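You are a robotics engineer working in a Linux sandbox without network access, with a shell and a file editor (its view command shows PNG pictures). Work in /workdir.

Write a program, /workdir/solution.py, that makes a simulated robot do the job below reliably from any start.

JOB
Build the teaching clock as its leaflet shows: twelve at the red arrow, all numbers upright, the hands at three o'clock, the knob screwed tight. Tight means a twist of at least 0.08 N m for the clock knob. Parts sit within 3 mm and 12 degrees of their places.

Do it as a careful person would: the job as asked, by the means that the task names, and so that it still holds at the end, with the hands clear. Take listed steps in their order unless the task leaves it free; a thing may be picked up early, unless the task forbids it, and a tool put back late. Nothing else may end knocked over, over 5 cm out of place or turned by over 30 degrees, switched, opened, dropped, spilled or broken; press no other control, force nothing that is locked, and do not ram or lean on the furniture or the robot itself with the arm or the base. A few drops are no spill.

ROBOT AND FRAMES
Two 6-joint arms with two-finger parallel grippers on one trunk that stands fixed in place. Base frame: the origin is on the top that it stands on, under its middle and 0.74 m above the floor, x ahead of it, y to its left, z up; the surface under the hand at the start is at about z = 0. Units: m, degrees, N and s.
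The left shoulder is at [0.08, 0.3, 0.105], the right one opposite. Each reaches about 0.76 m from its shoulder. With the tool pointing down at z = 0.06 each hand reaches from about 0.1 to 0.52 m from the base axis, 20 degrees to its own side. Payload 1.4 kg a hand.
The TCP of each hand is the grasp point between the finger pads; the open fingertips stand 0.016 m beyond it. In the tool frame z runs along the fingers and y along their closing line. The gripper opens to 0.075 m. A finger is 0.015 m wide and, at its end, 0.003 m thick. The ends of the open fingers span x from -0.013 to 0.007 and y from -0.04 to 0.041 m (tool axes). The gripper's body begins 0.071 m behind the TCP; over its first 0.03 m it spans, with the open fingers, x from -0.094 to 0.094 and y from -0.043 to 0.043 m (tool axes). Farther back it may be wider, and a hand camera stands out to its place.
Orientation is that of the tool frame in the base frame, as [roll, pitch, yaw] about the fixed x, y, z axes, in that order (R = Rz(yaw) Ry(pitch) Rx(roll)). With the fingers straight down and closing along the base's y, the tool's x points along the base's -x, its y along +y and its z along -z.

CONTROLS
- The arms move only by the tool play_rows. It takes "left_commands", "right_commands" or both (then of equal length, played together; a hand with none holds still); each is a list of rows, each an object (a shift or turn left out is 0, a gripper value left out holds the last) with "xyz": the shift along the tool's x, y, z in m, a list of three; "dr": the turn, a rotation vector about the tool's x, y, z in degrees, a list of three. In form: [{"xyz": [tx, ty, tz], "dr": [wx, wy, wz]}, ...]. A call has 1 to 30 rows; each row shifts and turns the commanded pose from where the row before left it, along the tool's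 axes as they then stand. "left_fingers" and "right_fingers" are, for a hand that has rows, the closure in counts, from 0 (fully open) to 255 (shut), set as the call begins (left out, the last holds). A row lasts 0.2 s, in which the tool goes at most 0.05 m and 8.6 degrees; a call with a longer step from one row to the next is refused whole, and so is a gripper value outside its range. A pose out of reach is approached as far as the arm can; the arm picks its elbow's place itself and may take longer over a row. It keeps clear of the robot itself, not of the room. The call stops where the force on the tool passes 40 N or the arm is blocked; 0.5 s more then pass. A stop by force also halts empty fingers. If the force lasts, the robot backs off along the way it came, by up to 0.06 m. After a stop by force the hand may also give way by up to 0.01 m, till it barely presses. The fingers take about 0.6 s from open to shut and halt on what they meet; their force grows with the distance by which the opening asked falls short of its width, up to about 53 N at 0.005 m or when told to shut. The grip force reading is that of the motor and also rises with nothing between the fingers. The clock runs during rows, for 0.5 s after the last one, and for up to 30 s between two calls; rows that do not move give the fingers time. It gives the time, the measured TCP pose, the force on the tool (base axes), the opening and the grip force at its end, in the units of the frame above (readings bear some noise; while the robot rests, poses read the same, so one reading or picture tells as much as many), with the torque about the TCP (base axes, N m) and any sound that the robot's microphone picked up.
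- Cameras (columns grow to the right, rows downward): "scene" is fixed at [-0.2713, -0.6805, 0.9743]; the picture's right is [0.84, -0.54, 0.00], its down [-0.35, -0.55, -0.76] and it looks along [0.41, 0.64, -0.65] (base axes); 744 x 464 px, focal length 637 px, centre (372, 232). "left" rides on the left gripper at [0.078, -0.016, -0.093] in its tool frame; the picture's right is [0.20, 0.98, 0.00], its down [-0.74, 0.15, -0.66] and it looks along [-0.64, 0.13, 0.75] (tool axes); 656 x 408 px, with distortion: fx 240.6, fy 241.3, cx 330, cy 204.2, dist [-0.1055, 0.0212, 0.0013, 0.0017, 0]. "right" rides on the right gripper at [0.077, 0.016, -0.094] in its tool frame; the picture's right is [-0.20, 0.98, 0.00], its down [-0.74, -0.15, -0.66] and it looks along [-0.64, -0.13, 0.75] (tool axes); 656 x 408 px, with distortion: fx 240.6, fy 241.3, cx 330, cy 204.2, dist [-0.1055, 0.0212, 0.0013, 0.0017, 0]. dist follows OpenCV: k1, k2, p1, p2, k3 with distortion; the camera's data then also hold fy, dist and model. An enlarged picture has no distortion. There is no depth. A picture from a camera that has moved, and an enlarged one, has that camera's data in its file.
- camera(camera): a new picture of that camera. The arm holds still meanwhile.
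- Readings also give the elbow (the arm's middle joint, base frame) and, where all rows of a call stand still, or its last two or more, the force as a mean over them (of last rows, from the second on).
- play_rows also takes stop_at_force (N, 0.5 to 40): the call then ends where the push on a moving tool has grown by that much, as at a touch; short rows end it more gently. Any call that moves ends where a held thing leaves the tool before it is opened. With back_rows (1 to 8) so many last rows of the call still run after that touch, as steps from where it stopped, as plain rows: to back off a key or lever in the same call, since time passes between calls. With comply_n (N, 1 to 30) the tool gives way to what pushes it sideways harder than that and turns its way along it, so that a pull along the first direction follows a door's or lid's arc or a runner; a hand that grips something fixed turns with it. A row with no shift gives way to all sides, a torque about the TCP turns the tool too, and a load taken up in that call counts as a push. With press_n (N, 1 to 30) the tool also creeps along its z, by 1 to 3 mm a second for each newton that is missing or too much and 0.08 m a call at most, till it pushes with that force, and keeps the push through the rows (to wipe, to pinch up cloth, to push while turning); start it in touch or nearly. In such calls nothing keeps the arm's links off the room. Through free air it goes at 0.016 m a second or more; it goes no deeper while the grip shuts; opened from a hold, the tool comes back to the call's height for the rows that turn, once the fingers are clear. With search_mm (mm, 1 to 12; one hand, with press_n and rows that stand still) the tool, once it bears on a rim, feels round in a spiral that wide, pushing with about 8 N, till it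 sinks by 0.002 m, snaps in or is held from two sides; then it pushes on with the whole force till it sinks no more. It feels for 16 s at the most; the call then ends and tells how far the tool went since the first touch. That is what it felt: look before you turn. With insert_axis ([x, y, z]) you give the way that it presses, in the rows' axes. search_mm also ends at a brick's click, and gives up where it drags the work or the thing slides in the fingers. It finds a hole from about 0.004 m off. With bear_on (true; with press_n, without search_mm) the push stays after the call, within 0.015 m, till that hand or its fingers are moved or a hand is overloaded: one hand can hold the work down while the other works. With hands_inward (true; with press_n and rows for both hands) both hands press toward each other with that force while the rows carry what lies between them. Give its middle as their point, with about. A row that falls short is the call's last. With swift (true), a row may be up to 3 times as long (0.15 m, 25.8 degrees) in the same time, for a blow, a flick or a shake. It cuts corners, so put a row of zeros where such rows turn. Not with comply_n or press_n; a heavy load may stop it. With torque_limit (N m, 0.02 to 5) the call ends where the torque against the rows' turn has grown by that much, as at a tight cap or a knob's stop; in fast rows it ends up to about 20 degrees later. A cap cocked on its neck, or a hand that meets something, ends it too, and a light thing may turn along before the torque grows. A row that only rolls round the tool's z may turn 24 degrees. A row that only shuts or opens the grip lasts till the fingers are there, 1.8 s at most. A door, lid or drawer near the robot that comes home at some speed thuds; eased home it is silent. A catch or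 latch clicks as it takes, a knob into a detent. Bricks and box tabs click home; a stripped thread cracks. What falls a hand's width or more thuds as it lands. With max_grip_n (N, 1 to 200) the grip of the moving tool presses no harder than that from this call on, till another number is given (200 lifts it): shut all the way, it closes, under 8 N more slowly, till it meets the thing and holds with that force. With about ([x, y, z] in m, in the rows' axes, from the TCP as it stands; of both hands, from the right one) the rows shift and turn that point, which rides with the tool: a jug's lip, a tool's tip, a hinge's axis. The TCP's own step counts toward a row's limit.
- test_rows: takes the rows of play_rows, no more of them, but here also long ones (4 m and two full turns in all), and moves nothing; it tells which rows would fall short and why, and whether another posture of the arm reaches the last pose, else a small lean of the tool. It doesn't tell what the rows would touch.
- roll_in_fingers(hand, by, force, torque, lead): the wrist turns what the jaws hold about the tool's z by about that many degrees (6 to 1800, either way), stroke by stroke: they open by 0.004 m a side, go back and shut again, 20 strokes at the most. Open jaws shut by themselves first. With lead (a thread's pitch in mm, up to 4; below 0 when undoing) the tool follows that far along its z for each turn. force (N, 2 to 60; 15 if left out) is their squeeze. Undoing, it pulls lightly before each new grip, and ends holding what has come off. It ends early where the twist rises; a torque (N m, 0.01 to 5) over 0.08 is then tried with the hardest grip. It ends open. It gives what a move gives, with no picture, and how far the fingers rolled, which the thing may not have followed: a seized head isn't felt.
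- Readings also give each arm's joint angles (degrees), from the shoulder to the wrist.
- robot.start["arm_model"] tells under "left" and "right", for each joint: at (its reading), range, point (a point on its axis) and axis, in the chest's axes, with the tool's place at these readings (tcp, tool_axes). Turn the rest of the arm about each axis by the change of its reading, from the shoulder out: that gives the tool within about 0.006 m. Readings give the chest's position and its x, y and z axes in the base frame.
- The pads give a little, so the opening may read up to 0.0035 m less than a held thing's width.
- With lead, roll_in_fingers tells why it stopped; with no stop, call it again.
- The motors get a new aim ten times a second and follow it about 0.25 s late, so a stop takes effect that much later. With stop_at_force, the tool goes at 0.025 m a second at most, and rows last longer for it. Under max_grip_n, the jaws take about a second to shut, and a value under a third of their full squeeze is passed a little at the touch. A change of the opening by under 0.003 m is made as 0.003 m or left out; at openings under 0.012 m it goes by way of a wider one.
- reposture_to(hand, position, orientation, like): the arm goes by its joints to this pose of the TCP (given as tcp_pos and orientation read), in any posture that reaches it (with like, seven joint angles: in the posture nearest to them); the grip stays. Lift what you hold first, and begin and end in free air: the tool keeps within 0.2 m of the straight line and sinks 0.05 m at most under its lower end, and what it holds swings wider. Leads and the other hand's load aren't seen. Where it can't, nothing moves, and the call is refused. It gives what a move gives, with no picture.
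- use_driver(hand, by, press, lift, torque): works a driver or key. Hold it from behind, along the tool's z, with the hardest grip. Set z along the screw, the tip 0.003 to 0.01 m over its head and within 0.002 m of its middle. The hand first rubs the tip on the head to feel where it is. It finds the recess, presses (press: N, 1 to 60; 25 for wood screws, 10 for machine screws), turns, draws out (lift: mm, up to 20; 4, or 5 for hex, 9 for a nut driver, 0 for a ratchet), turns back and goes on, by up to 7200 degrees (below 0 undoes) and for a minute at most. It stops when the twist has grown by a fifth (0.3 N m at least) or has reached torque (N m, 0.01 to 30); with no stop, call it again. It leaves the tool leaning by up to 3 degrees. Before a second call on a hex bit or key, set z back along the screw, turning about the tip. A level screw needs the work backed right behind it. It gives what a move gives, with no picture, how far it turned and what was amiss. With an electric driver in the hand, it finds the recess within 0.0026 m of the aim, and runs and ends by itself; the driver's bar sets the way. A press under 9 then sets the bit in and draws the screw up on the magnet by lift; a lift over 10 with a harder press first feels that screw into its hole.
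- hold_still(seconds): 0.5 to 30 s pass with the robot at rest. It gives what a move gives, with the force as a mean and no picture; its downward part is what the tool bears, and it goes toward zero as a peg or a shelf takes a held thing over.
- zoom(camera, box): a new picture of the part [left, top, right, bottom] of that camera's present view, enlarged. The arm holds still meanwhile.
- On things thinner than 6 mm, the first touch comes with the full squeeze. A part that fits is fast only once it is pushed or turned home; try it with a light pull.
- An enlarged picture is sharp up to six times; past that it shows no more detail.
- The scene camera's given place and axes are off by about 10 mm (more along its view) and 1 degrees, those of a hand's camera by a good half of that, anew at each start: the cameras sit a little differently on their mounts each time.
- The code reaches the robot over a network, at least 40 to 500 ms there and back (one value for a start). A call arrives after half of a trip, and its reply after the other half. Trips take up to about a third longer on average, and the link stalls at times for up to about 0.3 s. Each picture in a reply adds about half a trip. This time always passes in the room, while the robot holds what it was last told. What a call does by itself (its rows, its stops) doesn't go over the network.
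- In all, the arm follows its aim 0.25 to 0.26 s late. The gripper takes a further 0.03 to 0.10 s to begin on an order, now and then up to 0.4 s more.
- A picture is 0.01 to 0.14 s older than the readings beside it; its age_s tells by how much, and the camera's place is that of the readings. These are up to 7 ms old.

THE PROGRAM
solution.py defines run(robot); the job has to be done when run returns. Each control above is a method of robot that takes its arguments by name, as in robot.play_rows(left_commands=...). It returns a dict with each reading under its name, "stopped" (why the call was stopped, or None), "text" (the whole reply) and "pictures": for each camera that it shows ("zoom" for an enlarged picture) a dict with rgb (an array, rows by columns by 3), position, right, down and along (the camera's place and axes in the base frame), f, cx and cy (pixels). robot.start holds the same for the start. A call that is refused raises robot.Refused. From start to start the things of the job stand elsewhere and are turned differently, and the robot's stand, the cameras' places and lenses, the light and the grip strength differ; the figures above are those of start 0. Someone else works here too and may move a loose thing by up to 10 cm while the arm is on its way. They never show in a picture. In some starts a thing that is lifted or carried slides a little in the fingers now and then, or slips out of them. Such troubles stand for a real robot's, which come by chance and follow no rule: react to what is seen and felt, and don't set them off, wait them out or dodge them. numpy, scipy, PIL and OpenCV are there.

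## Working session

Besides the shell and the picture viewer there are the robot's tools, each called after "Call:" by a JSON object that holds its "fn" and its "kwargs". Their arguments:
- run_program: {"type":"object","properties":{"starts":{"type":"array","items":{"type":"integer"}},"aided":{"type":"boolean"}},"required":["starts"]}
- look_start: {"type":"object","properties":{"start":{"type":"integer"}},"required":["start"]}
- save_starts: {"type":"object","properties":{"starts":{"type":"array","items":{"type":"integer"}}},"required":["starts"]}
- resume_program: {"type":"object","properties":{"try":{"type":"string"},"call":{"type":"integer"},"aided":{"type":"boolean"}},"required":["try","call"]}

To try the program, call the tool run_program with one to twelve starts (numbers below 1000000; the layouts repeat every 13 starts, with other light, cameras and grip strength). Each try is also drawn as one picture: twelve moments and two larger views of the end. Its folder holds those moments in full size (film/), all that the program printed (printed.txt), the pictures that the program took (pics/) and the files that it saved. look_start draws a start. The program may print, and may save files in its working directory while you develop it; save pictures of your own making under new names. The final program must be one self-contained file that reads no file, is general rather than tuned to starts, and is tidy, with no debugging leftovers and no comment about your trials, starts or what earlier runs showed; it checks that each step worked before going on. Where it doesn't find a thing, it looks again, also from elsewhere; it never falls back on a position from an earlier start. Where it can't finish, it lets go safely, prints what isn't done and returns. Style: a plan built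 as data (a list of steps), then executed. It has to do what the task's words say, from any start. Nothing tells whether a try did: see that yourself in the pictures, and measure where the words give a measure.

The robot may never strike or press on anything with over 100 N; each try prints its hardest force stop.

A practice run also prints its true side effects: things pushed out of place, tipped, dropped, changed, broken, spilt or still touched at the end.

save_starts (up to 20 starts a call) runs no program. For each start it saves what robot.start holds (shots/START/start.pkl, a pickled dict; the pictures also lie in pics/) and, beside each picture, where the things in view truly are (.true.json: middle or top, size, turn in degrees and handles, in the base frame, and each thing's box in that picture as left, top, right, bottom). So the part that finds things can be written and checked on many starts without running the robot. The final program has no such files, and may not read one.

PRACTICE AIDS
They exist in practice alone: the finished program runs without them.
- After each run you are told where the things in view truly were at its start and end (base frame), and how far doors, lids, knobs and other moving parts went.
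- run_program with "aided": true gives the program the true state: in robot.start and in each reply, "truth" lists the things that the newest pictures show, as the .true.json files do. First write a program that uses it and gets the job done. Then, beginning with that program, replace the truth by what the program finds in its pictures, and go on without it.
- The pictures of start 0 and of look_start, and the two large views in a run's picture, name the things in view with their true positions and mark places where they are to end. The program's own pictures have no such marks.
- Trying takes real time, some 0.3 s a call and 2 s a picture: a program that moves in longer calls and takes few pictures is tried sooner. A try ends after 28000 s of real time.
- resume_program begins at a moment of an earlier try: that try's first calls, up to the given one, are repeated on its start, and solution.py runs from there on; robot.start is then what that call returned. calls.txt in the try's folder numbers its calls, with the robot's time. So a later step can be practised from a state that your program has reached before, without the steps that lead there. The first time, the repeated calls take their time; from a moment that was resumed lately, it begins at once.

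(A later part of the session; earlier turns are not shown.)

Call:
{"fn": "run_program", "kwargs": {"starts": [0]}}

```text
start 0: the program ran to its end; ended at 93 s after 101 calls; force stops 0; side effects: none; picture: runs/004_start0/film.png
truly, at the start (base frame, m): clock board middle [0.305, 0.127, 0.025], turned -93.0 degrees; number one block middle [0.469, -0.209, 0.013], turned 0.0 degrees; number two block middle [0.133, 0.547, 0.013], turned -51.0 degrees; number three block middle [0.309, -0.056, 0.013], turned 125.0 degrees; number four block middle [0.387, 0.418, 0.013], turned -154.0 degrees; number five block middle [0.155, -0.052, 0.013], turned 23.0 degrees; number six block middle [0.284, -0.121, 0.013], turned -107.0 degrees; number seven block middle [0.14, 0.257, 0.013], turned -173.0 degrees; number eight block middle [0.061, 0.101, 0.013], turned -133.0 degrees; number nine block middle [0.347, 0.33, 0.013], turned 145.0 degrees; number ten block middle [0.154, -0.137, 0.013], turned 4.0 degrees; number twelve block middle [0.239, 0.614, 0.013], turned 82.0 degrees; minute hand middle [0.332, -0.255, 0.005], turned -132.0 degrees; clock knob middle [0.303, 0.56, 0.008], turned 8.0 degrees; long wall middle [0.257, -0.36, 0.041], turned -90.0 degrees; long divider middle [0.215, -0.36, 0.041], turned -90.0 degrees
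truly, at the end (base frame, m): clock board middle [0.305, 0.127, 0.025], turned -93.0 degrees; number one block middle [0.469, -0.209, 0.013], turned 0.0 degrees; number three block middle [0.309, -0.056, 0.013], turned 125.0 degrees; number four block middle [0.387, 0.418, 0.013], turned -154.0 degrees; number five block middle [0.155, -0.052, 0.013], turned 23.0 degrees; number six block middle [0.284, -0.121, 0.013], turned -107.0 degrees; number seven block middle [0.14, 0.257, 0.013], turned -173.0 degrees; number eight block middle [0.061, 0.101, 0.013], turned -133.0 degrees; number ten block middle [0.154, -0.137, 0.013], turned 4.0 degrees; number eleven block middle [0.206, 0.52, 0.013], turned 84.0 degrees; number twelve block middle [0.239, 0.614, 0.013], turned 82.0 degrees; hour hand middle [0.195, 0.443, 0.005], turned -63.0 degrees; minute hand middle [0.332, -0.255, 0.005], turned -132.0 degrees; clock knob middle [0.303, 0.56, 0.008], turned 8.0 degrees; long wall middle [0.257, -0.36, 0.041], turned -90.0 degrees; long divider middle [0.215, -0.36, 0.041], turned -90.0 degrees
 84.0, 73.7, 89.7, 22.1] [-0.6, 1.2, -0.7] None 0.55
ax2 69.5 [360. 160.  99.] read [360.2 160.1  98.7] err [ 0.2  0.1 -0.3] [-0.3  0.3  0.1] [21.9, 22.3, 0.0, 83.8, 74.0, 89.7, 22.1] [-5.2, 1.8, -1.2] None 0.52
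ax2 70.3 [360. 160. 100.] read [359.9 159.9  99.7] err [-0.1 -0.1 -0.3] [-0.2  0.3  0.1] [22.0, 22.3, 0.0, 83.7, 74.2, 89.7, 22.1] [-4.1, 2.1, -3.4] None 0.47
big 71.4 [360. 130. 100.] read [360.7 130.9 100.2] err [0.7 0.9 0.2] [-0.3  0.1 -0.1] [26.0, 25.0, 0.0, 79.7, 75.3, 89.6, 25.9] [-3.9, 1.3, -1.2] None 0.78
zero 72.3 [360. 130. 100.] read [360.8 130.8 100.2] err [0.8 0.8 0.2] [-0.4  0.1 -0.2] [26.0, 25.0, 0.0, 79.7, 75.3, 89.6, 25.8] [-4.0, 1.0, -0.4] None 0.47
big 73.9 [340. 127.  70.] read [340.7 128.3  71.2] err [0.7 1.3 1.2] [-0.2  0.4 -0.1] [27.7, 22.0, 0.0, 90.5, 67.7, 89.6, 27.6] [4.5, -1.1, 1.0] None 0.7
zero 74.8 [340. 127.  70.] read [340.5 128.4  71.1] err [0.5 1.4 1.1] [-0.2  0.5 -0.1] [27.7, 22.0, 0.0, 90.5, 67.7, 89.6, 27.6] [3.5, -0.8, 1.2] None 0.5
big 78.8 [305. 160. 100.] read [306.1 158.8  99.1] err [ 1.1 -1.2 -0.9] [-0.1 -0.1 -0.1] [21.1, 0.3, 0.0, 110.2, 69.4, 89.9, 100.9] [2.9, -1.7, 1.7] None 1.92
zero 79.7 [305. 160. 100.] read [306.  158.8  99. ] err [ 1.  -1.2 -1. ] [-0.1 -0.1 -0.2] [21.1, 0.3, 0.0, 110.2, 69.4, 89.9, 100.9] [1.6, -1.7, 0.3] None 0.61
mid 83.7 [305. 130. 100.] read [306.7 130.7  99.6] err [ 1.7  0.7 -0.4] [-0.2 -0.1  0.1] [30.2, 14.0, 0.0, 94.6, 71.1, 89.9, 30.3] [-3.8, 2.8, -1.2] None 1.94
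big 87.4 [305.  90. 100.] read [306.5  90.3  98.7] err [ 1.5  0.3 -1.3] [-0.   0.2  0.4] [45.7, 18.3, 0.0, 89.2, 72.6, 89.8, -43.9] [-0.9, 1.0, 0.4] None 1.99
zero 88.3 [305.  90. 100.] read [306.4  90.3  98.8] err [ 1.4  0.3 -1.2] [-0.   0.2  0.4] [45.7, 18.3, 0.0, 89.2, 72.7, 89.8, -43.9] [-0.3, 0.2, -0.7] None 0.68
big 91.3 [250. 130. 100.] read [251.1 130.5 100. ] err [1.1 0.5 0. ] [-0.1  0.1 -0. ] [51.4, -3.9, 0.0, 114.0, 69.9, 89.9, -88.5] [3.6, -2.4, 2.0] None 1.41
zero 92.1 [250. 130. 100.] read [251.1 130.8  99.9] err [ 1.1  0.8 -0.1] [0.  0.1 0.1] [51.4, -3.9, 0.0, 114.1, 69.9, 89.9, -88.5] [1.0, -1.2, 1.0] None 0.48
{'stopped': None, 'text': 'left hand would fall short: row 1, 2 (row 1: joint 4 at its end (1 is at the shoulder); short by 0.221 m and 0.0 degrees; no clear posture reaches the last pose from here)', 'left hand would fall short': 'row 1, 2 (row 1: joint 4 at its end (1 is at the shoulder); short by 0.221 m and 0.0 degrees; no clear posture reaches the last pose from here)', 'pictures': {}}
```

Call:
{"fn": "save_starts", "kwargs": {"starts": [13,15,17,20,22,35]}}

```text
shots/13: start.pkl, pics/000_scene.true.json, pics/000_right.true.json, pics/000_left.true.json
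shots/15: start.pkl, pics/000_scene.true.json, pics/000_right.true.json, pics/000_left.true.json
shots/17: start.pkl, pics/000_scene.true.json, pics/000_right.true.json, pics/000_left.true.json
shots/20: start.pkl, pics/000_scene.true.json, pics/000_right.true.json, pics/000_left.true.json
shots/22: start.pkl, pics/000_scene.true.json, pics/000_right.true.json, pics/000_left.true.json
start 35: the simulator could not run this start; take another
```

```bash
cd /workdir; head -c 9000 runs/004_start0/printed.txt | cut -c1-200; ls runs/004_start0 runs/004_start0/pics | head -20; python3 - <<'E'
import json,pickle
for s in [13,15,17,20,22]:
    th={}
    for c in ['scene','left','right']:
        for t in json.load(open(f'shots/{s}/pics/000_{c}.true.json'))['things']: th[t['name']]=t
    print(s, json.load(open(f'shots/{s}/pics/000_scene.json'))['position'])
    print('   ', '; '.join(f"{n.replace('number ','').replace(' block','')} {t['centre'][0]:.2f},{t['centre'][1]:.2f},{t['yaw']:.0f}" + (f" tilt{t['tilt']}" if t['tilt'] else '') for n,t in th.items()))
import glob,collections
sz=collections.defaultdict(set)
for f in glob.glob('shots/*/pics/*.true.json'):
    for t in json.load(open(f))['things']: sz[t['name']].add(tuple(t['size']))
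print(dict(sz))
E
```

```text
/workdir/runs/004_start0 ['.link', 'solution.py', 'printed.txt', 'pics']
zero 0.8 [399.5 297.6 120.2] read [399.6 297.4 120.2] err [ 0.1 -0.2  0. ] [0. 0. 0.] [0.3, 24.7, 0.0, 75.4, 79.5, 89.8, 0.4] [-0.8, 0.0, 0.3] None 0.48
clock: 0.8
left_tcp_pos: [0.3996, 0.2974, 0.1202]
left_orientation: [-179.8, 0.3, -179.9]
left_ft_force: [-0.8, 0.0, 0.3]
left_mean force: [-0.32, 0.14, 0.26]
left_wrist_torque: [-0.03, -0.04, 0.02]
left_grip_width: 0.075
left_grasp_force: 0.0
left_joint angles: [0.3, 24.7, 0.0, 75.4, 79.5, 89.8, 0.4]
left_elbow: [0.1899, 0.2991, 0.345]
right_tcp_pos: [0.3972, -0.2978, 0.1297]
right_orientation: [179.9, -0.6, 179.9]
right_ft_force: [0.2, -0.5, 0.9]
right_mean force: [0.54, 0.21, 0.36]
right_wrist_torque: [0.01, -0.01, 0.0]
right_grip_width: 0.075
right_grasp_force: 0.1
right_joint angles: [0.3, 25.3, 0.0, 72.6, 82.7, 89.9, 0.4]
right_elbow: [0.193, -0.2989, 0.3441]
left joints allow a turn about the tool's z of: [120.0, -120.0]
chest position: [0.0001, -0.0001, 0.105]
chest axes: [[1.0, 0.0, 0.0], [0.0, 1.0, 0.0], [0.0, 0.0, 1.0]]
dict_keys(['stopped', 'text', 'clock', 'left_tcp_pos', 'left_orientation', 'left_ft_force', 'left_mean force', 'left_wrist_torque', 'left_grip_width', 'left_grasp_force', 'left_joint angles', 'left_el
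zero 1.7 [399.5 297.6 120.2] read [399.6 297.4 120.2] err [ 0.1 -0.2  0. ] [0. 0. 0.] [0.3, 24.7, 0.0, 75.4, 79.5, 89.8, 0.4] [-0.2, 0.5, -0.3] None 0.51
big 4.0 [360. 160. 100.] read [359.3 158.3  99.6] err [-0.7 -1.7 -0.4] [-0.3  0.2 -0.1] [22.3, 22.2, 0.0, 83.8, 74.1, 89.6, 22.2] [-4.4, 2.1, -2.0] None 1.28
zero 4.9 [360. 160. 100.] read [359.5 158.3  99.6] err [-0.5 -1.7 -0.4] [-0.3  0.2 -0.2] [22.3, 22.2, 0.0, 83.8, 74.0, 89.6, 22.1] [-2.5, 0.9, -1.3] None 0.5
zero 5.7 [360. 160. 100.] read [359.5 158.3  99.6] err [-0.5 -1.7 -0.4] [-0.3  0.2 -0.2] [22.3, 22.2, 0.0, 83.8, 74.0, 89.6, 22.1] [-3.0, 0.4, -0.2] None 0.47
taken
0.87 times; it has an f, cx and cy of its own
ax0 7.1 [361. 160. 100.] read [360.6 157.2  99.6] err [-0.4 -2.8 -0.4] [-0.3  0.1 -0.2] [22.4, 22.5, 0.0, 83.3, 74.2, 89.6, 22.2] [-4.2, 0.4, -1.1] None 0.54
ax0 8.0 [362. 160. 100.] read [361.6 157.9  99.9] err [-0.4 -2.1 -0.1] [-0.4  0.1  0. ] [22.2, 22.6, 0.0, 83.1, 74.2, 89.6, 22.2] [-3.4, 0.4, -0.8] None 0.5
ax0 8.9 [363. 160. 100.] read [362.8 158.5 100. ] err [-0.2 -1.5  0. ] [-0.4  0.1  0.1] [22.0, 22.8, 0.0, 82.8, 74.3, 89.6, 22.1] [-2.1, 0.2, -1.6] None 0.49
ax0 9.8 [364. 160. 100.] read [364.4 159.2 100.2] err [ 0.4 -0.8  0.2] [-0.4  0.1  0.1] [21.8, 23.0, 0.0, 82.5, 74.4, 89.6, 22.0] [-3.1, 0.7, -0.4] None 0.53
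ax0 10.7 [365. 160. 100.] read [364.6 159.3  99.3] err [-0.4 -0.7 -0.7] [-0.3  0.1  0.2] [21.8, 23.2, 0.0, 82.5, 74.4, 89.6, 22.0] [-3.3, 1.1, -0.1] None 0.49
ax0 11.5 [366. 160. 100.] read [365.6 158.9  99.4] err [-0.4 -1.1 -0.6] [-0.3  0.1  0.2] [21.8, 23.4, 0.0, 82.1, 74.5, 89.6, 22.0] [-4.9, 1.1, -1.5] None 0.55
ax0 12.4 [365. 160. 100.] read [364.5 159.8  99.1] err [-0.5 -0.2 -0.9] [-0.3  0.3  0.2] [21.8, 23.2, 0.0, 82.4, 74.5, 89.6, 21.9] [-4.4, 1.0, -1.9] None 0.62
ax0 13.3 [364. 160. 100.] read [363.8 158.7  99.7] err [-0.2 -1.3 -0.3] [-0.3  0.2  0. ] [21.9, 23.1, 0.0, 82.5, 74.5, 89.6, 22.0] [5.8, -2.8, 1.8] None 0.55
ax0 14.2 [363. 160. 100.] read [363.  159.  100.2] err [ 0.  -1.   0.2] [-0.3  0.2  0. ] [21.9, 22.9, 0.0, 82.7, 74.5, 89.6, 21.9] [4.3, -1.5, -0.6] None 0.5
ax0 15.3 [362. 160. 100.] read [362.  159.4  99.5] err [ 0.  -0.6 -0.5] [-0.2  0.3  0. ] [22.0, 22.8, 0.0, 82.9, 74.5, 89.6, 22.0] [2.8, -1.7, 0.7] None 0.6
ax0 16.1 [361. 160. 100.] read [361.4 160.1 100.2] err [0.4 0.1 0.2] [-0.3  0.3  0. ] [21.9, 22.6, 0.0, 83.1, 74.5, 89.6, 21.9] [5.0, -1.9, 1.5] None 0.52
ax0 17.0 [360. 160. 100.] read [360.4 160.   99.7] err [ 0.4  0.  -0.3] [-0.2  0.4  0. ] [21.9, 22.5, 0.0, 83.5, 74.4, 89.6, 22.0] [3.3, -1.0, 1.0] None 0.48
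ax0 17.9 [359. 160. 100.] read [359.  160.2  99.9] err [ 0.   0.2 -0.1] [-0.3  0.3 -0.1] [22.0, 22.1, 0.0, 83.9, 74.3, 89.6, 22.0] [3.6, -1.8, 1.1] None 0.66
ax0 18.8 [358. 160. 100.] read [358.3 159.1 100.6] err [ 0.3 -0.9  0.6] [-0.3  0.3 -0.1] [22.2, 22.0, 0.0, 83.9, 74.3, 89.6, 22.1] [1.9, -0.8, -0.2] None 0.5
ax0 19.7 [357. 160. 100.] read [357.5 159.6 100.3] err [ 0.5 -0.4  0.3] [-0.3  0.3 -0.1] [22.2, 21.8, 0.0, 84.2, 74.2, 89.6, 22.1] [2.1, -0.4, 0.8] None 0.54
ax0 20.6 [356. 160. 100.] read [356.1 159.1 101.1] err [ 0.1 -0.9  1.1] [-0.3  0.3 -0.1] [22.3, 21.5, 0.0, 84.4, 74.3, 89.6, 22.2] [2.6, -1.5, 0.8] None 0.48
ax0 21.4 [355. 160. 100.] read [354.9 159.4 100.6] err [-0.1 -0.6  0.6] [-0.2  0.4 -0.1] [22.4, 21.3, 0.0, 84.8, 74.2, 89.6, 22.2] [3.2, -1.6, 1.1] None 0.49
ax0 22.3 [354. 160. 100.] read [353.9 159.6  99.9] err [-0.1 -0.4 -0.1] [-0.2  0.4 -0.2] [22.4, 21.2, 0.0, 85.2, 74.0, 89.6, 22.2] [4.4, -1.9, 0.9] None 0.53
ax0 23.4 [355. 160. 100.] read [353.8 159.6  99.8] err [-1.2 -0.4 -0.2] [-0.2  0.5 -0.2] [22.4, 21.2, 0.0, 85.2, 74.0, 89.6, 22.2] [3.7, -1.1, 0.8] None 0.78
ax0 24.3 [356. 160. 100.] read [355.9 159.5 101. ] err [-0.1 -0.5  1. ] [-0.3  0.2 -0.1] [22.4, 21.3, 0.0, 84.7, 74.1, 89.6, 22.2] [-2.7, 1.8, -0.6] None 0.53
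ax0 25.2 [357. 160. 100.] read [357.1 159.1 101.2] err [ 0.1 -0.9  1.2] [-0.3  0.1 -0.1] [22.3, 21.6, 0.0, 84.3, 74.1, 89.6, 22.2] [-3.4, 0.7, -1.4] None 0.52
ax0 26.1 [358. 160. 100.] read [358.8 159.1 101.4] err [ 0.8 -0.9  1.4] [-0.4  0.1  0. ] [22.2, 21.8, 0.0, 83.9, 74.2, 89.6, 22.2] [1.8, -0.9, 0.7] None 0.5
ax0 26.9 [359. 160. 100.] read [359.1 159.1 100.6] err [ 0.1 -0.9  0.6] [-0.3  0.2  0. ] [22.1, 22.0, 0.0, 83.8, 74.2, 89.6, 22.2] [-3.3, 0.5, -0.1] None 0.5
ax0 27.8 [360. 160. 100.] read [359.8 158.8  99.9] err [-0.2 -1.2 -0.1] [-0.3  0.2  0.1] [22.1, 22.2, 0.0, 83.6, 74.2, 89.6, 22.2] [-2.7, 2.1, -1.4] None 0.71
ax1 28.7 [360. 161. 100.] read [359.4 159.3  99.8] err [-0.6 -1.7 -0.2] [-0.3  0.3  0.1] [22.1, 22.2, 0.0, 83.8, 74.2, 89.6, 22.2] [2.8, -1.4, 0.0] None 0.68
ax1 29.6 [360. 162. 100.] read [359.7 161.   99.6] err [-0.3 -1.  -0.4] [-0.2  0.3  0.1] [21.9, 22.1, 0.0, 83.9, 74.2, 89.7, 22.0] [2.0, -1.9, 0.9] None 0.49
ax1 30.4 [360. 163. 100.] read [359.4 162.5  99.5] err [-0.6 -0.5 -0.5] [-0.2  0.4  0.2] [21.6, 22.0, 0.0, 84.2, 74.1, 89.7, 21.8] [2.1, -1.7, 1.3] None 0.49
ax1 31.3 [360. 164. 100.] read [359.9 163.7  99.4] err [-0.1 -0.3 -0.6] [-0.2  0.4  0.2] [21.5, 22.0, 0.0, 84.2, 74.1, 89.7, 21.6] [1.2, -0.9, 0.2] None 0.52
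ax1 32.2 [360. 165. 100.] read [359.2 164.6  99.1] err [-0.8 -0.4 -0.9] [-0.2  0.4  0.2] [21.3, 21.8, 0.0, 84.5, 74.0, 89.7, 21.5] [0.5, -0.8, 0.5] None 0.47
ax1 33.1 [360. 166. 100.] read [358.7 166.5  98.8] err [-1.3  0.5 -1.2] [-0.2  0.4  0.2] [21.1, 21.6, 0.0, 84.8, 73.9, 89.7, 21.3] [2.0, -0.9, 1.0] None 0.55
ax1 34.0 [360. 165. 100.] read [359.6 165.4  99.5] err [-0.4  0.4 -0.5] [-0.3  0.2  0.1] [21.2, 21.7, 0.0, 84.5, 73.9, 89.7, 21.3] [-4.8, 1.3, -2.0] None 0.65
ax1 35.0 [360. 164. 100.] read [359.7 164.  100. ] err [-0.3  0.   0. ] [-0.3  0.2 -0.1] [21.5, 21.7, 0.0, 84.3, 74.0, 89.7, 21.4] [-3.3, 1.7, -2.7] None 0.6
ax1 35.9 [360. 163. 100.] read [360.2 162.4 100.1] err [ 0.2 -0.6  0.1] [-0.3  0.1 -0.1] [21.7, 21.9, 0.0, 84.0, 74.0, 89.7, 21.5] [-3.2, 2.1, 0.5] None 0.51
ax1 36.8 [360. 162. 100.] read [359.9 161.6 100.3] err [-0.1 -0.4  0.3] [-0.3  0.1 -0.1] [21.8, 21.9, 0.0, 84.0, 74.1, 89.7, 21.7] [-2.1, 0.9, -1.0] None 0.45
ax1 37.6 [360. 161. 100.] read [359.5 160.6 100.8] err [-0.5 -0.4  0.8] [-0.3  0.1 -0.1] [21.9, 21.9, 0.0, 83.9, 74.2, 89.7, 21.8] [-5.1, 2.2, -1.6] None 0.53
ax1 38.5 [360. 160. 100.] read [359.3 159.5 100.4] err [-0.7 -0.5  0.4] [-0.3  0.1 -0.1] [22.1, 21.9, 0.0, 83.9, 74.1, 89.7, 22.0] [-0.7, 1.1, -0.2] None 0.51
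ax1 39.4 [360. 159. 100.] read [360.1 159.2  99.9] err [ 0.1  0.2 -0.1] [-0.3  0.2 -0.2] [22.1, 22.2, 0.0, 83.7, 74.1, 89.7, 22.0] [-3.2, 1.9, -1.2] None 0.7
ax1 40.3 [360. 158. 100.] read [359.2 157.2  99.9] err [-0.8 -0.8 -0.1] [-0.3  0.1 -0.1] [22.4, 22.2, 0.0, 83.7, 74.1, 89.7, 22.3] [-0.3, 1.2, 0.3] None 0.53
ax1 41.2 [360. 157. 100.] read [358.9 156.2  99.7] err [-1.1 -0.8 -0.3] [-0.3  0.1 -0.1] [22.6, 22.2, 0.0, 83.7, 74.1, 89.7, 22.5] [-2.4, 1.5, -1.3] None 0.48
ax1 42.0 [360. 156. 100.] read [360.  155.3 100. ] err [ 0.  -0.7  0. ] [-0.3  0.1 -0.1] [22.6, 22.4, 0.0, 83.3, 74.2, 89.6, 22.5] [-2.7, 1.6, -1.6] None 0.53
ax1 42.9 [360. 155. 100.] read [360.4 153.9 100.4] err [ 0.4 -1.1  0.4] [-0.3  0.1 -0.1] [22.9, 22.7, 0.0, 82.9, 74.3, 89.6, 22.7] [-2.4, 1.4, -2.8] None 0.52
ax1 43.8 [360. 154. 100.] read [360.1 152.6 100.5] err [ 0.1 -1.4  0.5] [-0.4  0.  -0.1] [23.0, 22.7, 0.0, 82.8, 74.4, 89.6, 22.9] [-2.2, 1.8, -0.5] None 0.49
ax1 44.7 [360. 155. 100.] read [360.5 153.9 100.8] err [ 0.5 -1.1  0.8] [-0.4  0.1  0. ] [22.8, 22.7, 0.0, 82.8, 74.4, 89.7, 22.9
runs/004_start0:
calls.txt
film
film.png
log.pkl
pics
printed.txt
solution.py

runs/004_start0/pics:
000_left.json
000_left.png
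000_right.json
000_right.png
000_scene.json
000_scene.png
007_left.json
007_left.png
008_zoom.json
008_zoom.png
13 [-0.0669, 0.3176, 1.0349]
    clock board 0.30,0.13,-93; one 0.47,-0.21,0; two 0.13,0.55,-51; three 0.31,-0.06,125; four 0.39,0.42,-154; five 0.15,-0.05,23; six 0.28,-0.12,-107; seven 0.14,0.26,-173; eight 0.06,0.10,-133; nine 0.35,0.33,145; ten 0.15,-0.14,4; eleven 0.21,0.52,84; twelve 0.24,0.61,82; hour hand 0.20,0.44,-63; minute hand 0.33,-0.26,-132; clock knob 0.30,0.56,8
15 [0.1555, 0.4758, 1.0205]
    clock board 0.38,0.12,-43; one 0.13,0.02,-34; two 0.68,0.29,-35; three 0.14,-0.17,-47; four 0.34,0.35,-9; five 0.18,-0.00,45; six 0.15,-0.05,158; seven 0.58,0.23,27; eight 0.27,-0.05,81; nine 0.47,0.35,163; ten 0.27,0.31,-11; eleven 0.44,0.30,-64; twelve 0.50,0.46,-112; hour hand 0.41,0.49,150; minute hand 0.08,-0.08,-131; clock knob 0.44,0.42,113
17 [1.0974, -0.3087, 0.6309]
    clock board 0.42,0.08,-24; one 0.63,-0.26,-97; three 0.65,0.16,-144; four 0.21,-0.18,104; five 0.45,-0.18,61; six 0.70,0.04,147; seven 0.10,-0.14,161; eight 0.66,-0.08,74; nine 0.21,0.02,-150; ten 0.33,-0.17,106; eleven 0.03,-0.14,-113; twelve 0.09,0.02,45; hour hand 0.21,-0.07,-177; minute hand 0.78,0.08,13; clock knob 0.21,0.20,-13; teaching clock leaflet 0.37,0.38,3
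20 [-0.6929, -0.2021, 1.0217]
    clock board 0.31,0.16,-136; one 0.02,0.13,156; two 0.46,0.40,61; three 0.04,-0.12,-103; four 0.61,0.38,-74; five -0.05,0.08,160; six 0.13,0.22,56; seven 0.16,0.28,125; eight 0.21,-0.01,-5; nine 0.31,0.58,33; eleven 0.47,0.29,22; hour hand 0.23,0.50,90; minute hand 0.10,-0.05,-125; clock knob 0.34,0.36,168; teaching clock leaflet 0.59,0.06,-133
22 [-0.211, 0.2627, 0.7815]
    clock board 0.34,-0.07,-5; one 0.28,0.13,-122; two 0.74,-0.04,-17; three 0.16,0.13,100; four 0.45,0.14,166; five 0.17,-0.12,-40; six 0.36,0.13,168; seven 0.60,0.07,-83; eight 0.08,-0.03,-176; nine 0.79,0.07,-127; ten 0.23,0.21,-77; eleven 0.43,0.23,-117; twelve 0.55,0.26,63; hour hand 0.55,0.18,7; minute hand 0.03,0.10,170; clock knob 0.57,-0.01,148
{'clock board': {(0.25, 0.25, 0.049)}, 'number one block': {(0.035, 0.043, 0.025)}, 'number two block': {(0.033, 0.033, 0.025)}, 'number three block': {(0.029, 0.029, 0.025)}, 'number four block': {(0.024, 0.036, 0.025)}, 'number five block': {(0.036, 0.031, 0.025)}, 'number six block': {(0.039, 0.027, 0.025)}, 'number seven block': {(0.033, 0.033, 0.025)}, 'number eight block': {(0.035, 0.043, 0.025)}, 'number nine block': {(0.024, 0.036, 0.025)}, 'number ten block': {(0.036, 0.031, 0.025)}, 'number eleven block': {(0.039, 0.027, 0.025)}, 'number twelve block': {(0.029, 0.029, 0.025)}, 'hour hand': {(0.026, 0.057, 0.01)}, 'minute hand': {(0.026, 0.078, 0.01)}, 'clock knob': {(0.027, 0.027, 0.015)}, 'long wall': {(0.152, 0.006, 0.069)}, 'teaching clock leaflet': {(0.42, 0.193, 0.265)}, 'long divider': {(0.162, 0.006, 0.069)}}
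```

```bash
cd /workdir; ls runs/004_start0/pics/*.png | tr '\n' ' '; cat runs/004_start0/pics/008_zoom.json; cat runs/004_start0/pics/007_left.json; cat > tmp/mont.py <<'E'
import cv2,sys,numpy as np
def mont(ims,cols,out,scale=1.0):
    ims=[cv2.imread(x) if isinstance(x,str) else x for x in ims]
    H=max(i.shape[0] for i in ims);W=max(i.shape[1] for i in ims)
    ims=[cv2.copyMakeBorder(i,0,H-i.shape[0],0,W-i.shape[1],0) for i in ims]
    while len(ims)%cols: ims.append(ims[0]*0)
    M=np.vstack([np.hstack(ims[k:k+cols]) for k in range(0,len(ims),cols)])
    if scale!=1: M=cv2.resize(M,None,fx=scale,fy=scale,interpolation=cv2.INTER_AREA)
    cv2.imwrite(out,M)
if __name__=='__main__': mont(sys.argv[3:],int(sys.argv[1]),'/workdir/tmp/a.png',float(sys.argv[2]))
E
python3 tmp/mont.py 2 1 $(ls runs/004_start0/pics/*.png | sed -n '4,11p')
```

```text
runs/004_start0/pics/000_left.png runs/004_start0/pics/000_right.png runs/004_start0/pics/000_scene.png runs/004_start0/pics/007_left.png runs/004_start0/pics/008_zoom.png runs/004_start0/pics/095_left.png runs/004_start0/pics/096_zoom.png runs/004_start0/pics/099_left.png runs/004_start0/pics/100_zoom.png runs/004_start0/pics/104_left.png runs/004_start0/pics/105_zoom.png runs/004_start0/pics/110_left.png runs/004_start0/pics/111_zoom.png runs/004_start0/pics/114_left.png runs/004_start0/pics/115_zoom.png {"position": [0.2824, 0.1429, 0.1929], "right": [-0.2004, 0.9797, -0.0054], "down": [0.7404, 0.1552, 0.654], "along": [0.6416, 0.1271, -0.7564], "f": 209.0, "cx": 333.0, "cy": 207.3, "age_s": 0.047}{"position": [0.2824, 0.1429, 0.1929], "right": [-0.2004, 0.9797, -0.0054], "down": [0.7404, 0.1552, 0.654], "along": [0.6416, 0.1271, -0.7565], "f": 240.6, "cx": 330.0, "cy": 204.2, "fy": 241.3, "dist": [-0.1055, 0.0212, 0.0013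, 0.0017, 0], "model": "radial", "age_s": 0.021}
```

View /workdir/tmp/a.png

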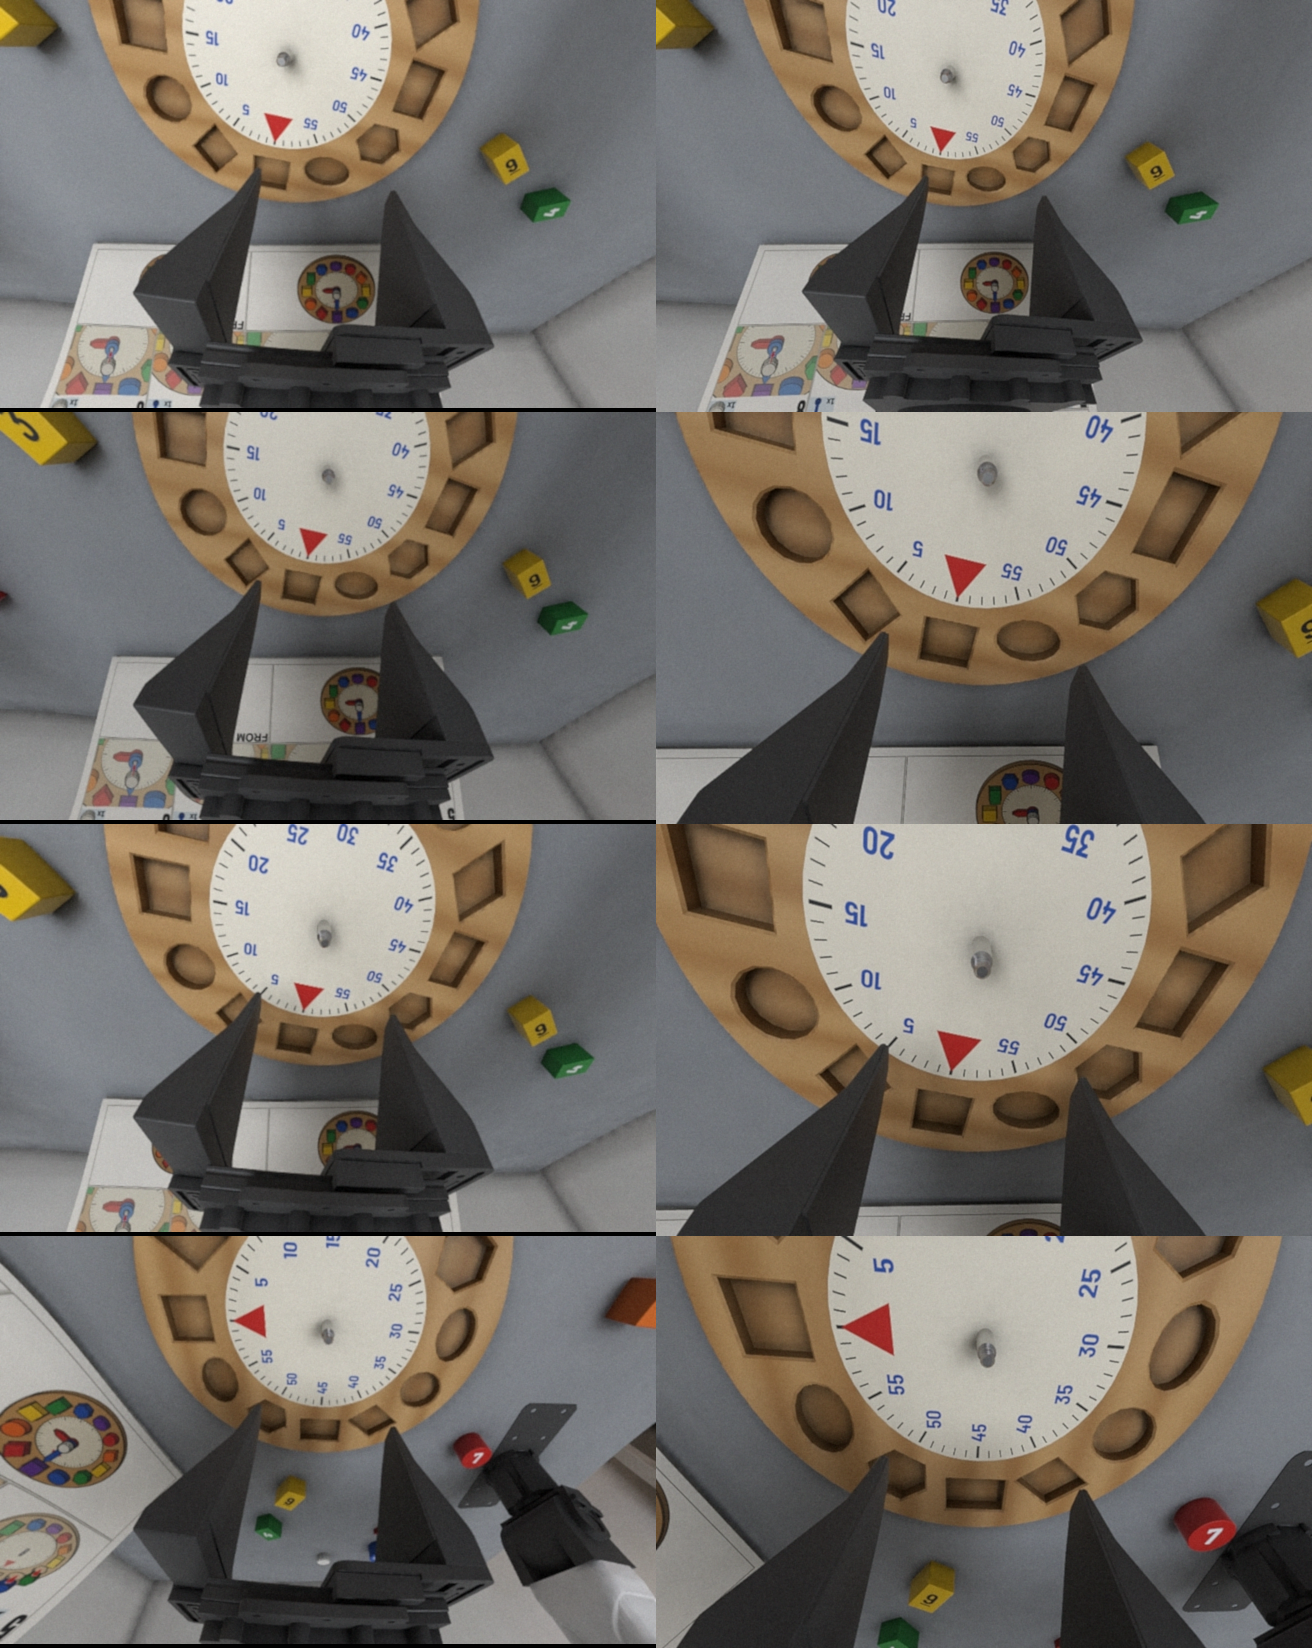

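```bash
cd /workdir; cat > solution.py <<'E'
import pickle, numpy as np, os, time
from scipy.spatial.transform import Rotation as Ro
LOG=[]
def pose(r,h):
    T=np.eye(4); T[:3,:3]=Ro.from_euler('xyz',r[h+'_orientation'],degrees=True).as_matrix(); T[:3,3]=r[h+'_tcp_pos']; return T
def rows(A,B,step=0.03,ang=8):
    D=np.linalg.inv(A)@B
    rv=Ro.from_matrix(D[:3,:3]).as_rotvec()
    n=max(1,int(np.ceil(max(np.linalg.norm(D[:3,3])/step,np.degrees(np.linalg.norm(rv))/ang))))
    out=[]
    for i in range(n):
        Ri=Ro.from_rotvec(rv*i/n).as_matrix()
        out.append({'xyz':(Ri.T@D[:3,3]/n).tolist(),'dr':np.degrees(rv/n).tolist()})
    return out
def down(x,y,z,yaw,tilt=0,roll=0):
    T=np.eye(4); T[:3,:3]=Ro.from_euler('xyz',[180,0,180+yaw],degrees=True).as_matrix()@Ro.from_euler('yx',[tilt,roll],degrees=True).as_matrix(); T[:3,3]=[x,y,z]; return T
def run(robot):
    C={h:pose(robot.start,h) for h in ('left','right')}
    last={}
    th={t['name']:t for t in robot.start['truth']}
    LOG.append(('start',None,None,robot.start,None))
    def go(h,T,tag='',**k):
        r=robot.play_rows(**{h+'_commands':rows(C[h],T)},**k); C[h]=T.copy(); last[h]=r
        P=pose(r,h); e=P[:3,3]-T[:3,3]; w=Ro.from_matrix(P[:3,:3]@T[:3,:3].T).as_rotvec(degrees=True)
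        print(h,tag, r['clock'], np.round(T[:3,3]*1000,1), 'err',np.round(e*1000,1),np.round(w,1), r[h+'_joint angles'], r[h+'_ft_force'], r['stopped'])
        return r
    def shot(h,tag,box=None):
        r=robot.zoom(camera=h,box=box) if box else robot.camera(camera=h)
        LOG.append((tag,h,C[h],last.get(h),r)); return r
    def zoom_at(h,p,half,tag):
        T=pose(last[h],h); s=1 if h=='left' else -1
        cp=T[:3,:3]@np.array([0.078,-0.016*s,-0.093])+T[:3,3]
        A=T[:3,:3]@np.array([[0.2*s,0.98,0],[-0.74,0.15*s,-0.66],[-0.64,0.13*s,0.75]]).T
        q=A.T@(np.array(p)-cp); x=q[:2]/q[2]; x=x*(1-0.1055*(x@x)+0.0212*(x@x)**2)
        u,v=330+240.6*x[0],204+241*x[1]
        return shot(h,tag,[int(max(0,u-half*1.6)),int(max(0,v-half)),int(min(656,u+half*1.6)),int(min(408,v+half))])
    bx,by=0.305,0.127
    h='left'
    for (dx,dy,z,yaw,tilt,roll) in [(0.08,0.02,0.14,0,0,0),(0.05,0.02,0.12,0,15,0),(0.03,0.0,0.10,0,-20,0),(0.09,0,0.06,0,0,0),(0.0,0.09,0.06,45,0,0),(0.0,0.09,0.12,80,0,0),(-0.06,0.06,0.06,60,0,0),(-0.09,0,0.06,0,0,0),(-0.06,-0.06,0.06,-40,0,0),(0,-0.09,0.06,-90,0,0),(0,-0.09,0.12,-100,0,10),(-0.06,-0.06,0.10,-140,0,0),(0.06,-0.06,0.06,-50,0,0),(0.09,0,0.06,60,0,0),(0.09,0,0.06,-90,0,0)]:
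        go(h,down(bx+dx,by+dy,z,yaw,tilt,roll)); shot(h,'board',[96,10,560,300])
    go(h,down(bx,by,0.07,0)); zoom_at(h,[bx,by,0.035],35,'post')
    go(h,down(bx,by,0.07,70)); zoom_at(h,[bx,by,0.035],35,'post')
    go(h,down(bx,by,0.07,-70)); zoom_at(h,[bx,by,0.035],35,'post')
    go(h,down(bx,by+0.1,0.1,0))
    for name,p in [('nine',(0.347,0.33)),('four',(0.387,0.418)),('knob',(0.303,0.56)),('twelve',(0.239,0.614)),('eleven',(0.206,0.52)),('hour',(0.195,0.443)),('two',(0.133,0.547))]:
        az=np.degrees(np.arctan2(p[1]-0.3,p[0]-0.06))
        for yaw,d in ((az,0.06),(az+70,0.0),(az-70,0.02)):
            go(h,down(p[0]+d*np.cos(np.radians(yaw)),p[1]+d*np.sin(np.radians(yaw)),0.06,yaw)); zoom_at(h,[p[0],p[1],0.015],60,name)
    go(h,down(0.3,0.5,0.12,40))
    h='right'
    go(h,down(0.40,-0.2,0.12,0))
    for name,p in [('one',(0.469,-0.209)),('minute',(0.332,-0.235)),('six',(0.284,-0.121)),('three',(0.309,-0.056)),('ten',(0.154,-0.137)),('five',(0.155,-0.052))]:
        az=np.degrees(np.arctan2(p[1]+0.3,p[0]-0.06))
        for yaw,d in ((az,0.02),(az+60,0.0),(az-60,0.02)):
            go(h,down(p[0]+d*np.cos(np.radians(yaw)),p[1]+d*np.sin(np.radians(yaw)),0.08,yaw)); zoom_at(h,[p[0],p[1],0.015],60,name)
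    for (dx,dy,z,yaw,tilt,roll) in [(0.0,-0.09,0.10,60,0,0),(-0.06,-0.06,0.06,0,0,0),(-0.06,-0.06,0.06,60,0,0),(-0.06,-0.06,0.06,120,0,0),(-0.05,0.0,0.08,60,-15,0),(0,-0.09,0.06,130,0,0)]:
        go(h,down(bx+dx,by+dy,z,yaw,tilt,roll)); shot(h,'board',[96,10,560,300])
    go(h,down(0.3,-0.15,0.12,30))
    r=robot.zoom(camera='scene',box=[335,222,470,312]); LOG.append(('sboard','scene',None,None,r))
    r=robot.zoom(camera='scene',box=[370,235,430,275]); LOG.append(('spost','scene',None,None,r))
    for c in (0,128,200,255):
        go(h,C[h],right_fingers=c); r=go(h,C[h]); print(c,r['right_grip_width'],r['right_grasp_force']); shot(h,'fingers'); shot(h,'fingersz',[210,100,450,250])
    pickle.dump(LOG,open('log.pkl','wb'))
E
```

```text
(no output)
```

Call:
{"fn": "run_program", "kwargs": {"starts": [0], "aided": true}}

```text
start 0: the program crashed; ended at 50 s after 39 calls; force stops 0; side effects: none; picture: runs/006_start0/film.png
truly, at the start (base frame, m): clock board middle [0.305, 0.127, 0.025], turned -93.0 degrees; number one block middle [0.469, -0.209, 0.013], turned 0.0 degrees; number two block middle [0.133, 0.547, 0.013], turned -51.0 degrees; number three block middle [0.309, -0.056, 0.013], turned 125.0 degrees; number four block middle [0.387, 0.418, 0.013], turned -154.0 degrees; number five block middle [0.155, -0.052, 0.013], turned 23.0 degrees; number six block middle [0.284, -0.121, 0.013], turned -107.0 degrees; number seven block middle [0.14, 0.257, 0.013], turned -173.0 degrees; number eight block middle [0.061, 0.101, 0.013], turned -133.0 degrees; number nine block middle [0.347, 0.33, 0.013], turned 145.0 degrees; number ten block middle [0.154, -0.137, 0.013], turned 4.0 degrees; number twelve block middle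 [0.239, 0.614, 0.013], turned 82.0 degrees; minute hand middle [0.332, -0.255, 0.005], turned -132.0 degrees; clock knob middle [0.303, 0.56, 0.008], turned 8.0 degrees; long wall middle [0.257, -0.36, 0.041], turned -90.0 degrees; long divider middle [0.215, -0.36, 0.041], turned -90.0 degrees
truly, at the end (base frame, m): clock board middle [0.305, 0.122, 0.025], turned -93.0 degrees; number one block middle [0.469, -0.209, 0.013], turned 0.0 degrees; number two block middle [0.133, 0.547, 0.013], turned -51.0 degrees; number three block middle [0.309, -0.056, 0.013], turned 125.0 degrees; number four block middle [0.387, 0.418, 0.013], turned -154.0 degrees; number five block middle [0.155, -0.052, 0.013], turned 23.0 degrees; number six block middle [0.284, -0.121, 0.013], turned -107.0 degrees; number seven block middle [0.14, 0.257, 0.013], turned -173.0 degrees; number eight block middle [0.061, 0.101, 0.013], turned -133.0 degrees; number nine block middle [0.347, 0.33, 0.013], turned 145.0 degrees; number ten block middle [0.154, -0.137, 0.013], turned 4.0 degrees; hour hand middle [0.195, 0.443, 0.005], turned -63.0 degrees; minute hand middle [0.332, -0.255, 0.005], turned -132.0 degrees; clock knob middle [0.303, 0.56, 0.008], turned 8.0 degrees; long wall middle [0.257, -0.36, 0.041], turned -90.0 degrees; long divider middle [0.215, -0.36, 0.041], turned -90.0 degrees
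.8   0.4] [50.8, 25.9, 0.0, 87.1, 58.8, 99.9, -39.5] [-3.8, 3.4, -2.1] None
left  20.6 [305.  37. 120.] err [26.8  2.2  3.4] [ -0.2 -13.    0.1] [50.4, 29.0, 0.0, 68.8, 81.3, 93.4, -49.4] [-5.0, 4.8, -2.8] None
left  22.7 [245.  67. 100.] err [ 33.1   0.4 -11.1] [  0.1 -12.9   0.3] [60.4, 5.5, 0.0, 109.8, 58.4, 101.2, -80.0] [2.0, -3.7, 2.0] None
left  26.0 [365.  67.  60.] err [36.8  0.7 20.1] [  0.  -13.   -0.5] [38.7, 32.0, 0.0, 73.4, 64.3, 98.1, -12.4] [-5.9, 3.9, -1.5] None
left  29.8 [395. 127.  60.] err [38.1  1.4 25.8] [ -0.  -12.7  -0.1] [20.4, 21.4, 0.0, 88.2, 58.5, 94.3, 79.9] [2.2, -1.8, 0.3] None
left  34.5 [395. 127.  60.] err [37.3  1.3 25.3] [  0.  -12.8   0.2] [32.7, 25.6, 0.0, 83.3, 60.3, 96.9, -57.8] [5.6, -3.4, 1.1] None
left  37.9 [305. 127.  70.] err [38.2  1.   5.3] [  0.2 -12.5   0. ] [30.7, 12.1, 0.0, 101.5, 55.7, 96.5, 30.2] [-0.7, 0.2, -0.5] None
left  40.6 [305. 127.  70.] err [38.9  1.2  6. ] [ -0.  -12.6  -0.2] [26.5, 2.6, 0.0, 113.7, 52.3, 95.6, 95.7] [1.7, -1.6, 0.6] None
left  45.2 [305. 127.  70.] err [37.9 -0.1  5.7] [ -0.1 -12.9   0.2] [39.4, 12.4, 0.0, 102.5, 54.9, 98.0, -31.2] [-1.2, 2.1, 0.6] None
left  47.9 [305. 227. 100.] err [31.8  0.5  2.9] [ -0.1 -12.9  -0.2] [14.3, 1.0, 0.0, 107.8, 58.8, 93.0, 13.8] [-2.6, 1.1, -2.4] None
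left  49.8 [406.7 336.2  60. ] err [39.1  1.5 27.7] [  0.1 -12.9   0.3] [-6.2, 23.5, 0.0, 83.8, 59.9, 88.7, 0.2] [-6.0, -0.8, -1.1] None
Traceback (most recent call last):
  File "solution.py", line 48, in run
    go(h,down(p[0]+d*np.cos(np.radians(yaw)),p[1]+d*np.sin(np.radians(yaw)),0.06,yaw)); zoom_at(h,[p[0],p[1],0.015],60,name)
                                                                                        ~~~~~~~^^^^^^^^^^^^^^^^^^^^^^^^^^^^^
  File "solution.py", line 36, in zoom_at
    return shot(h,tag,[int(max(0,u-half*1.6)),int(max(0,v-half)),int(min(656,u+half*1.6)),int(min(408,v+half))])
  File "solution.py", line 28, in shot
    r=robot.zoom(camera=h,box=box) if box else robot.camera(camera=h)
      ~~~~~~~~~~^^^^^^^^^^^^^^^^^^
Refused: -18 is not a number from 0 to 408
```

```bash
cd /workdir; head -14 runs/006_start0/printed.txt
```

```text
left  1.8 [385. 147. 140.] err [ 0.5  0.6 -0.7] [-0.4  0.  -0.1] [22.3, 29.8, 0.0, 63.7, 86.4, 89.7, 22.2] [-7.7, 2.2, -2.9] None
left  3.0 [355. 147. 120.] err [28.9 -0.8 14.9] [ -0.5 -13.8  -0.1] [22.3, 30.5, 0.0, 63.7, 86.7, 89.1, 22.1] [-3.3, 0.6, -1.7] None
left  5.0 [335. 127. 100.] err [30.   0.9 11.4] [  0.1 -12.4  -0.2] [34.3, 0.3, 0.0, 109.8, 42.2, 107.5, 29.6] [-1.1, 0.0, -1.3] None
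left  6.5 [395. 127.  60.] err [37.9  0.9 27.2] [  0.1 -13.2   0.2] [24.5, 28.9, 0.0, 75.9, 63.2, 95.6, 24.1] [-6.4, 3.8, -1.5] None
left  8.7 [305. 217.  60.] err [40.1  1.2  7.8] [  0.3 -12.7  -0.2] [10.5, 0.6, 0.0, 116.9, 50.1, 92.6, 55.0] [5.4, -1.3, 0.4] None
left  10.7 [305. 217. 120.] err [27.6  0.4  2.1] [ -0.1 -13.1  -0.1] [9.1, -9.4, 0.0, 114.8, 61.6, 92.0, 88.7] [2.7, -0.6, 1.0] None
left  12.2 [245. 187.  60.] err [42.7  1.4 -7.3] [ -0.1 -12.9   0.4] [19.1, -11.7, 0.0, 132.0, 47.4, 94.1, 79.0] [3.9, -1.0, 0.9] None
left  14.7 [215. 127.  60.] err [ 43.1   0.7 -14.2] [ -0.1 -12.9   0.5] [40.1, -1.3, 0.0, 123.2, 48.2, 98.2, 39.8] [-1.8, 0.3, -0.7] None
left  16.9 [245.  67.  60.] err [40.   5.6 -6.7] [  1.2 -12.6   0.3] [49.4, 14.9, 0.0, 103.7, 54.1, 100.4, 9.1] [-1.1, 1.1, 0.4] None
left  19.2 [305.  37.  60.] err [41.   0.7  6.8] [ -0.2 -12.8   0.4] [50.8, 25.9, 0.0, 87.1, 58.8, 99.9, -39.5] [-3.8, 3.4, -2.1] None
left  20.6 [305.  37. 120.] err [26.8  2.2  3.4] [ -0.2 -13.    0.1] [50.4, 29.0, 0.0, 68.8, 81.3, 93.4, -49.4] [-5.0, 4.8, -2.8] None
left  22.7 [245.  67. 100.] err [ 33.1   0.4 -11.1] [  0.1 -12.9   0.3] [60.4, 5.5, 0.0, 109.8, 58.4, 101.2, -80.0] [2.0, -3.7, 2.0] None
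left  26.0 [365.  67.  60.] err [36.8  0.7 20.1] [  0.  -13.   -0.5] [38.7, 32.0, 0.0, 73.4, 64.3, 98.1, -12.4] [-5.9, 3.9, -1.5] None
left  29.8 [395. 127.  60.] err [38.1  1.4 25.8] [ -0.  -12.7  -0.1] [20.4, 21.4, 0.0, 88.2, 58.5, 94.3, 79.9] [2.2, -1.8, 0.3] None
```

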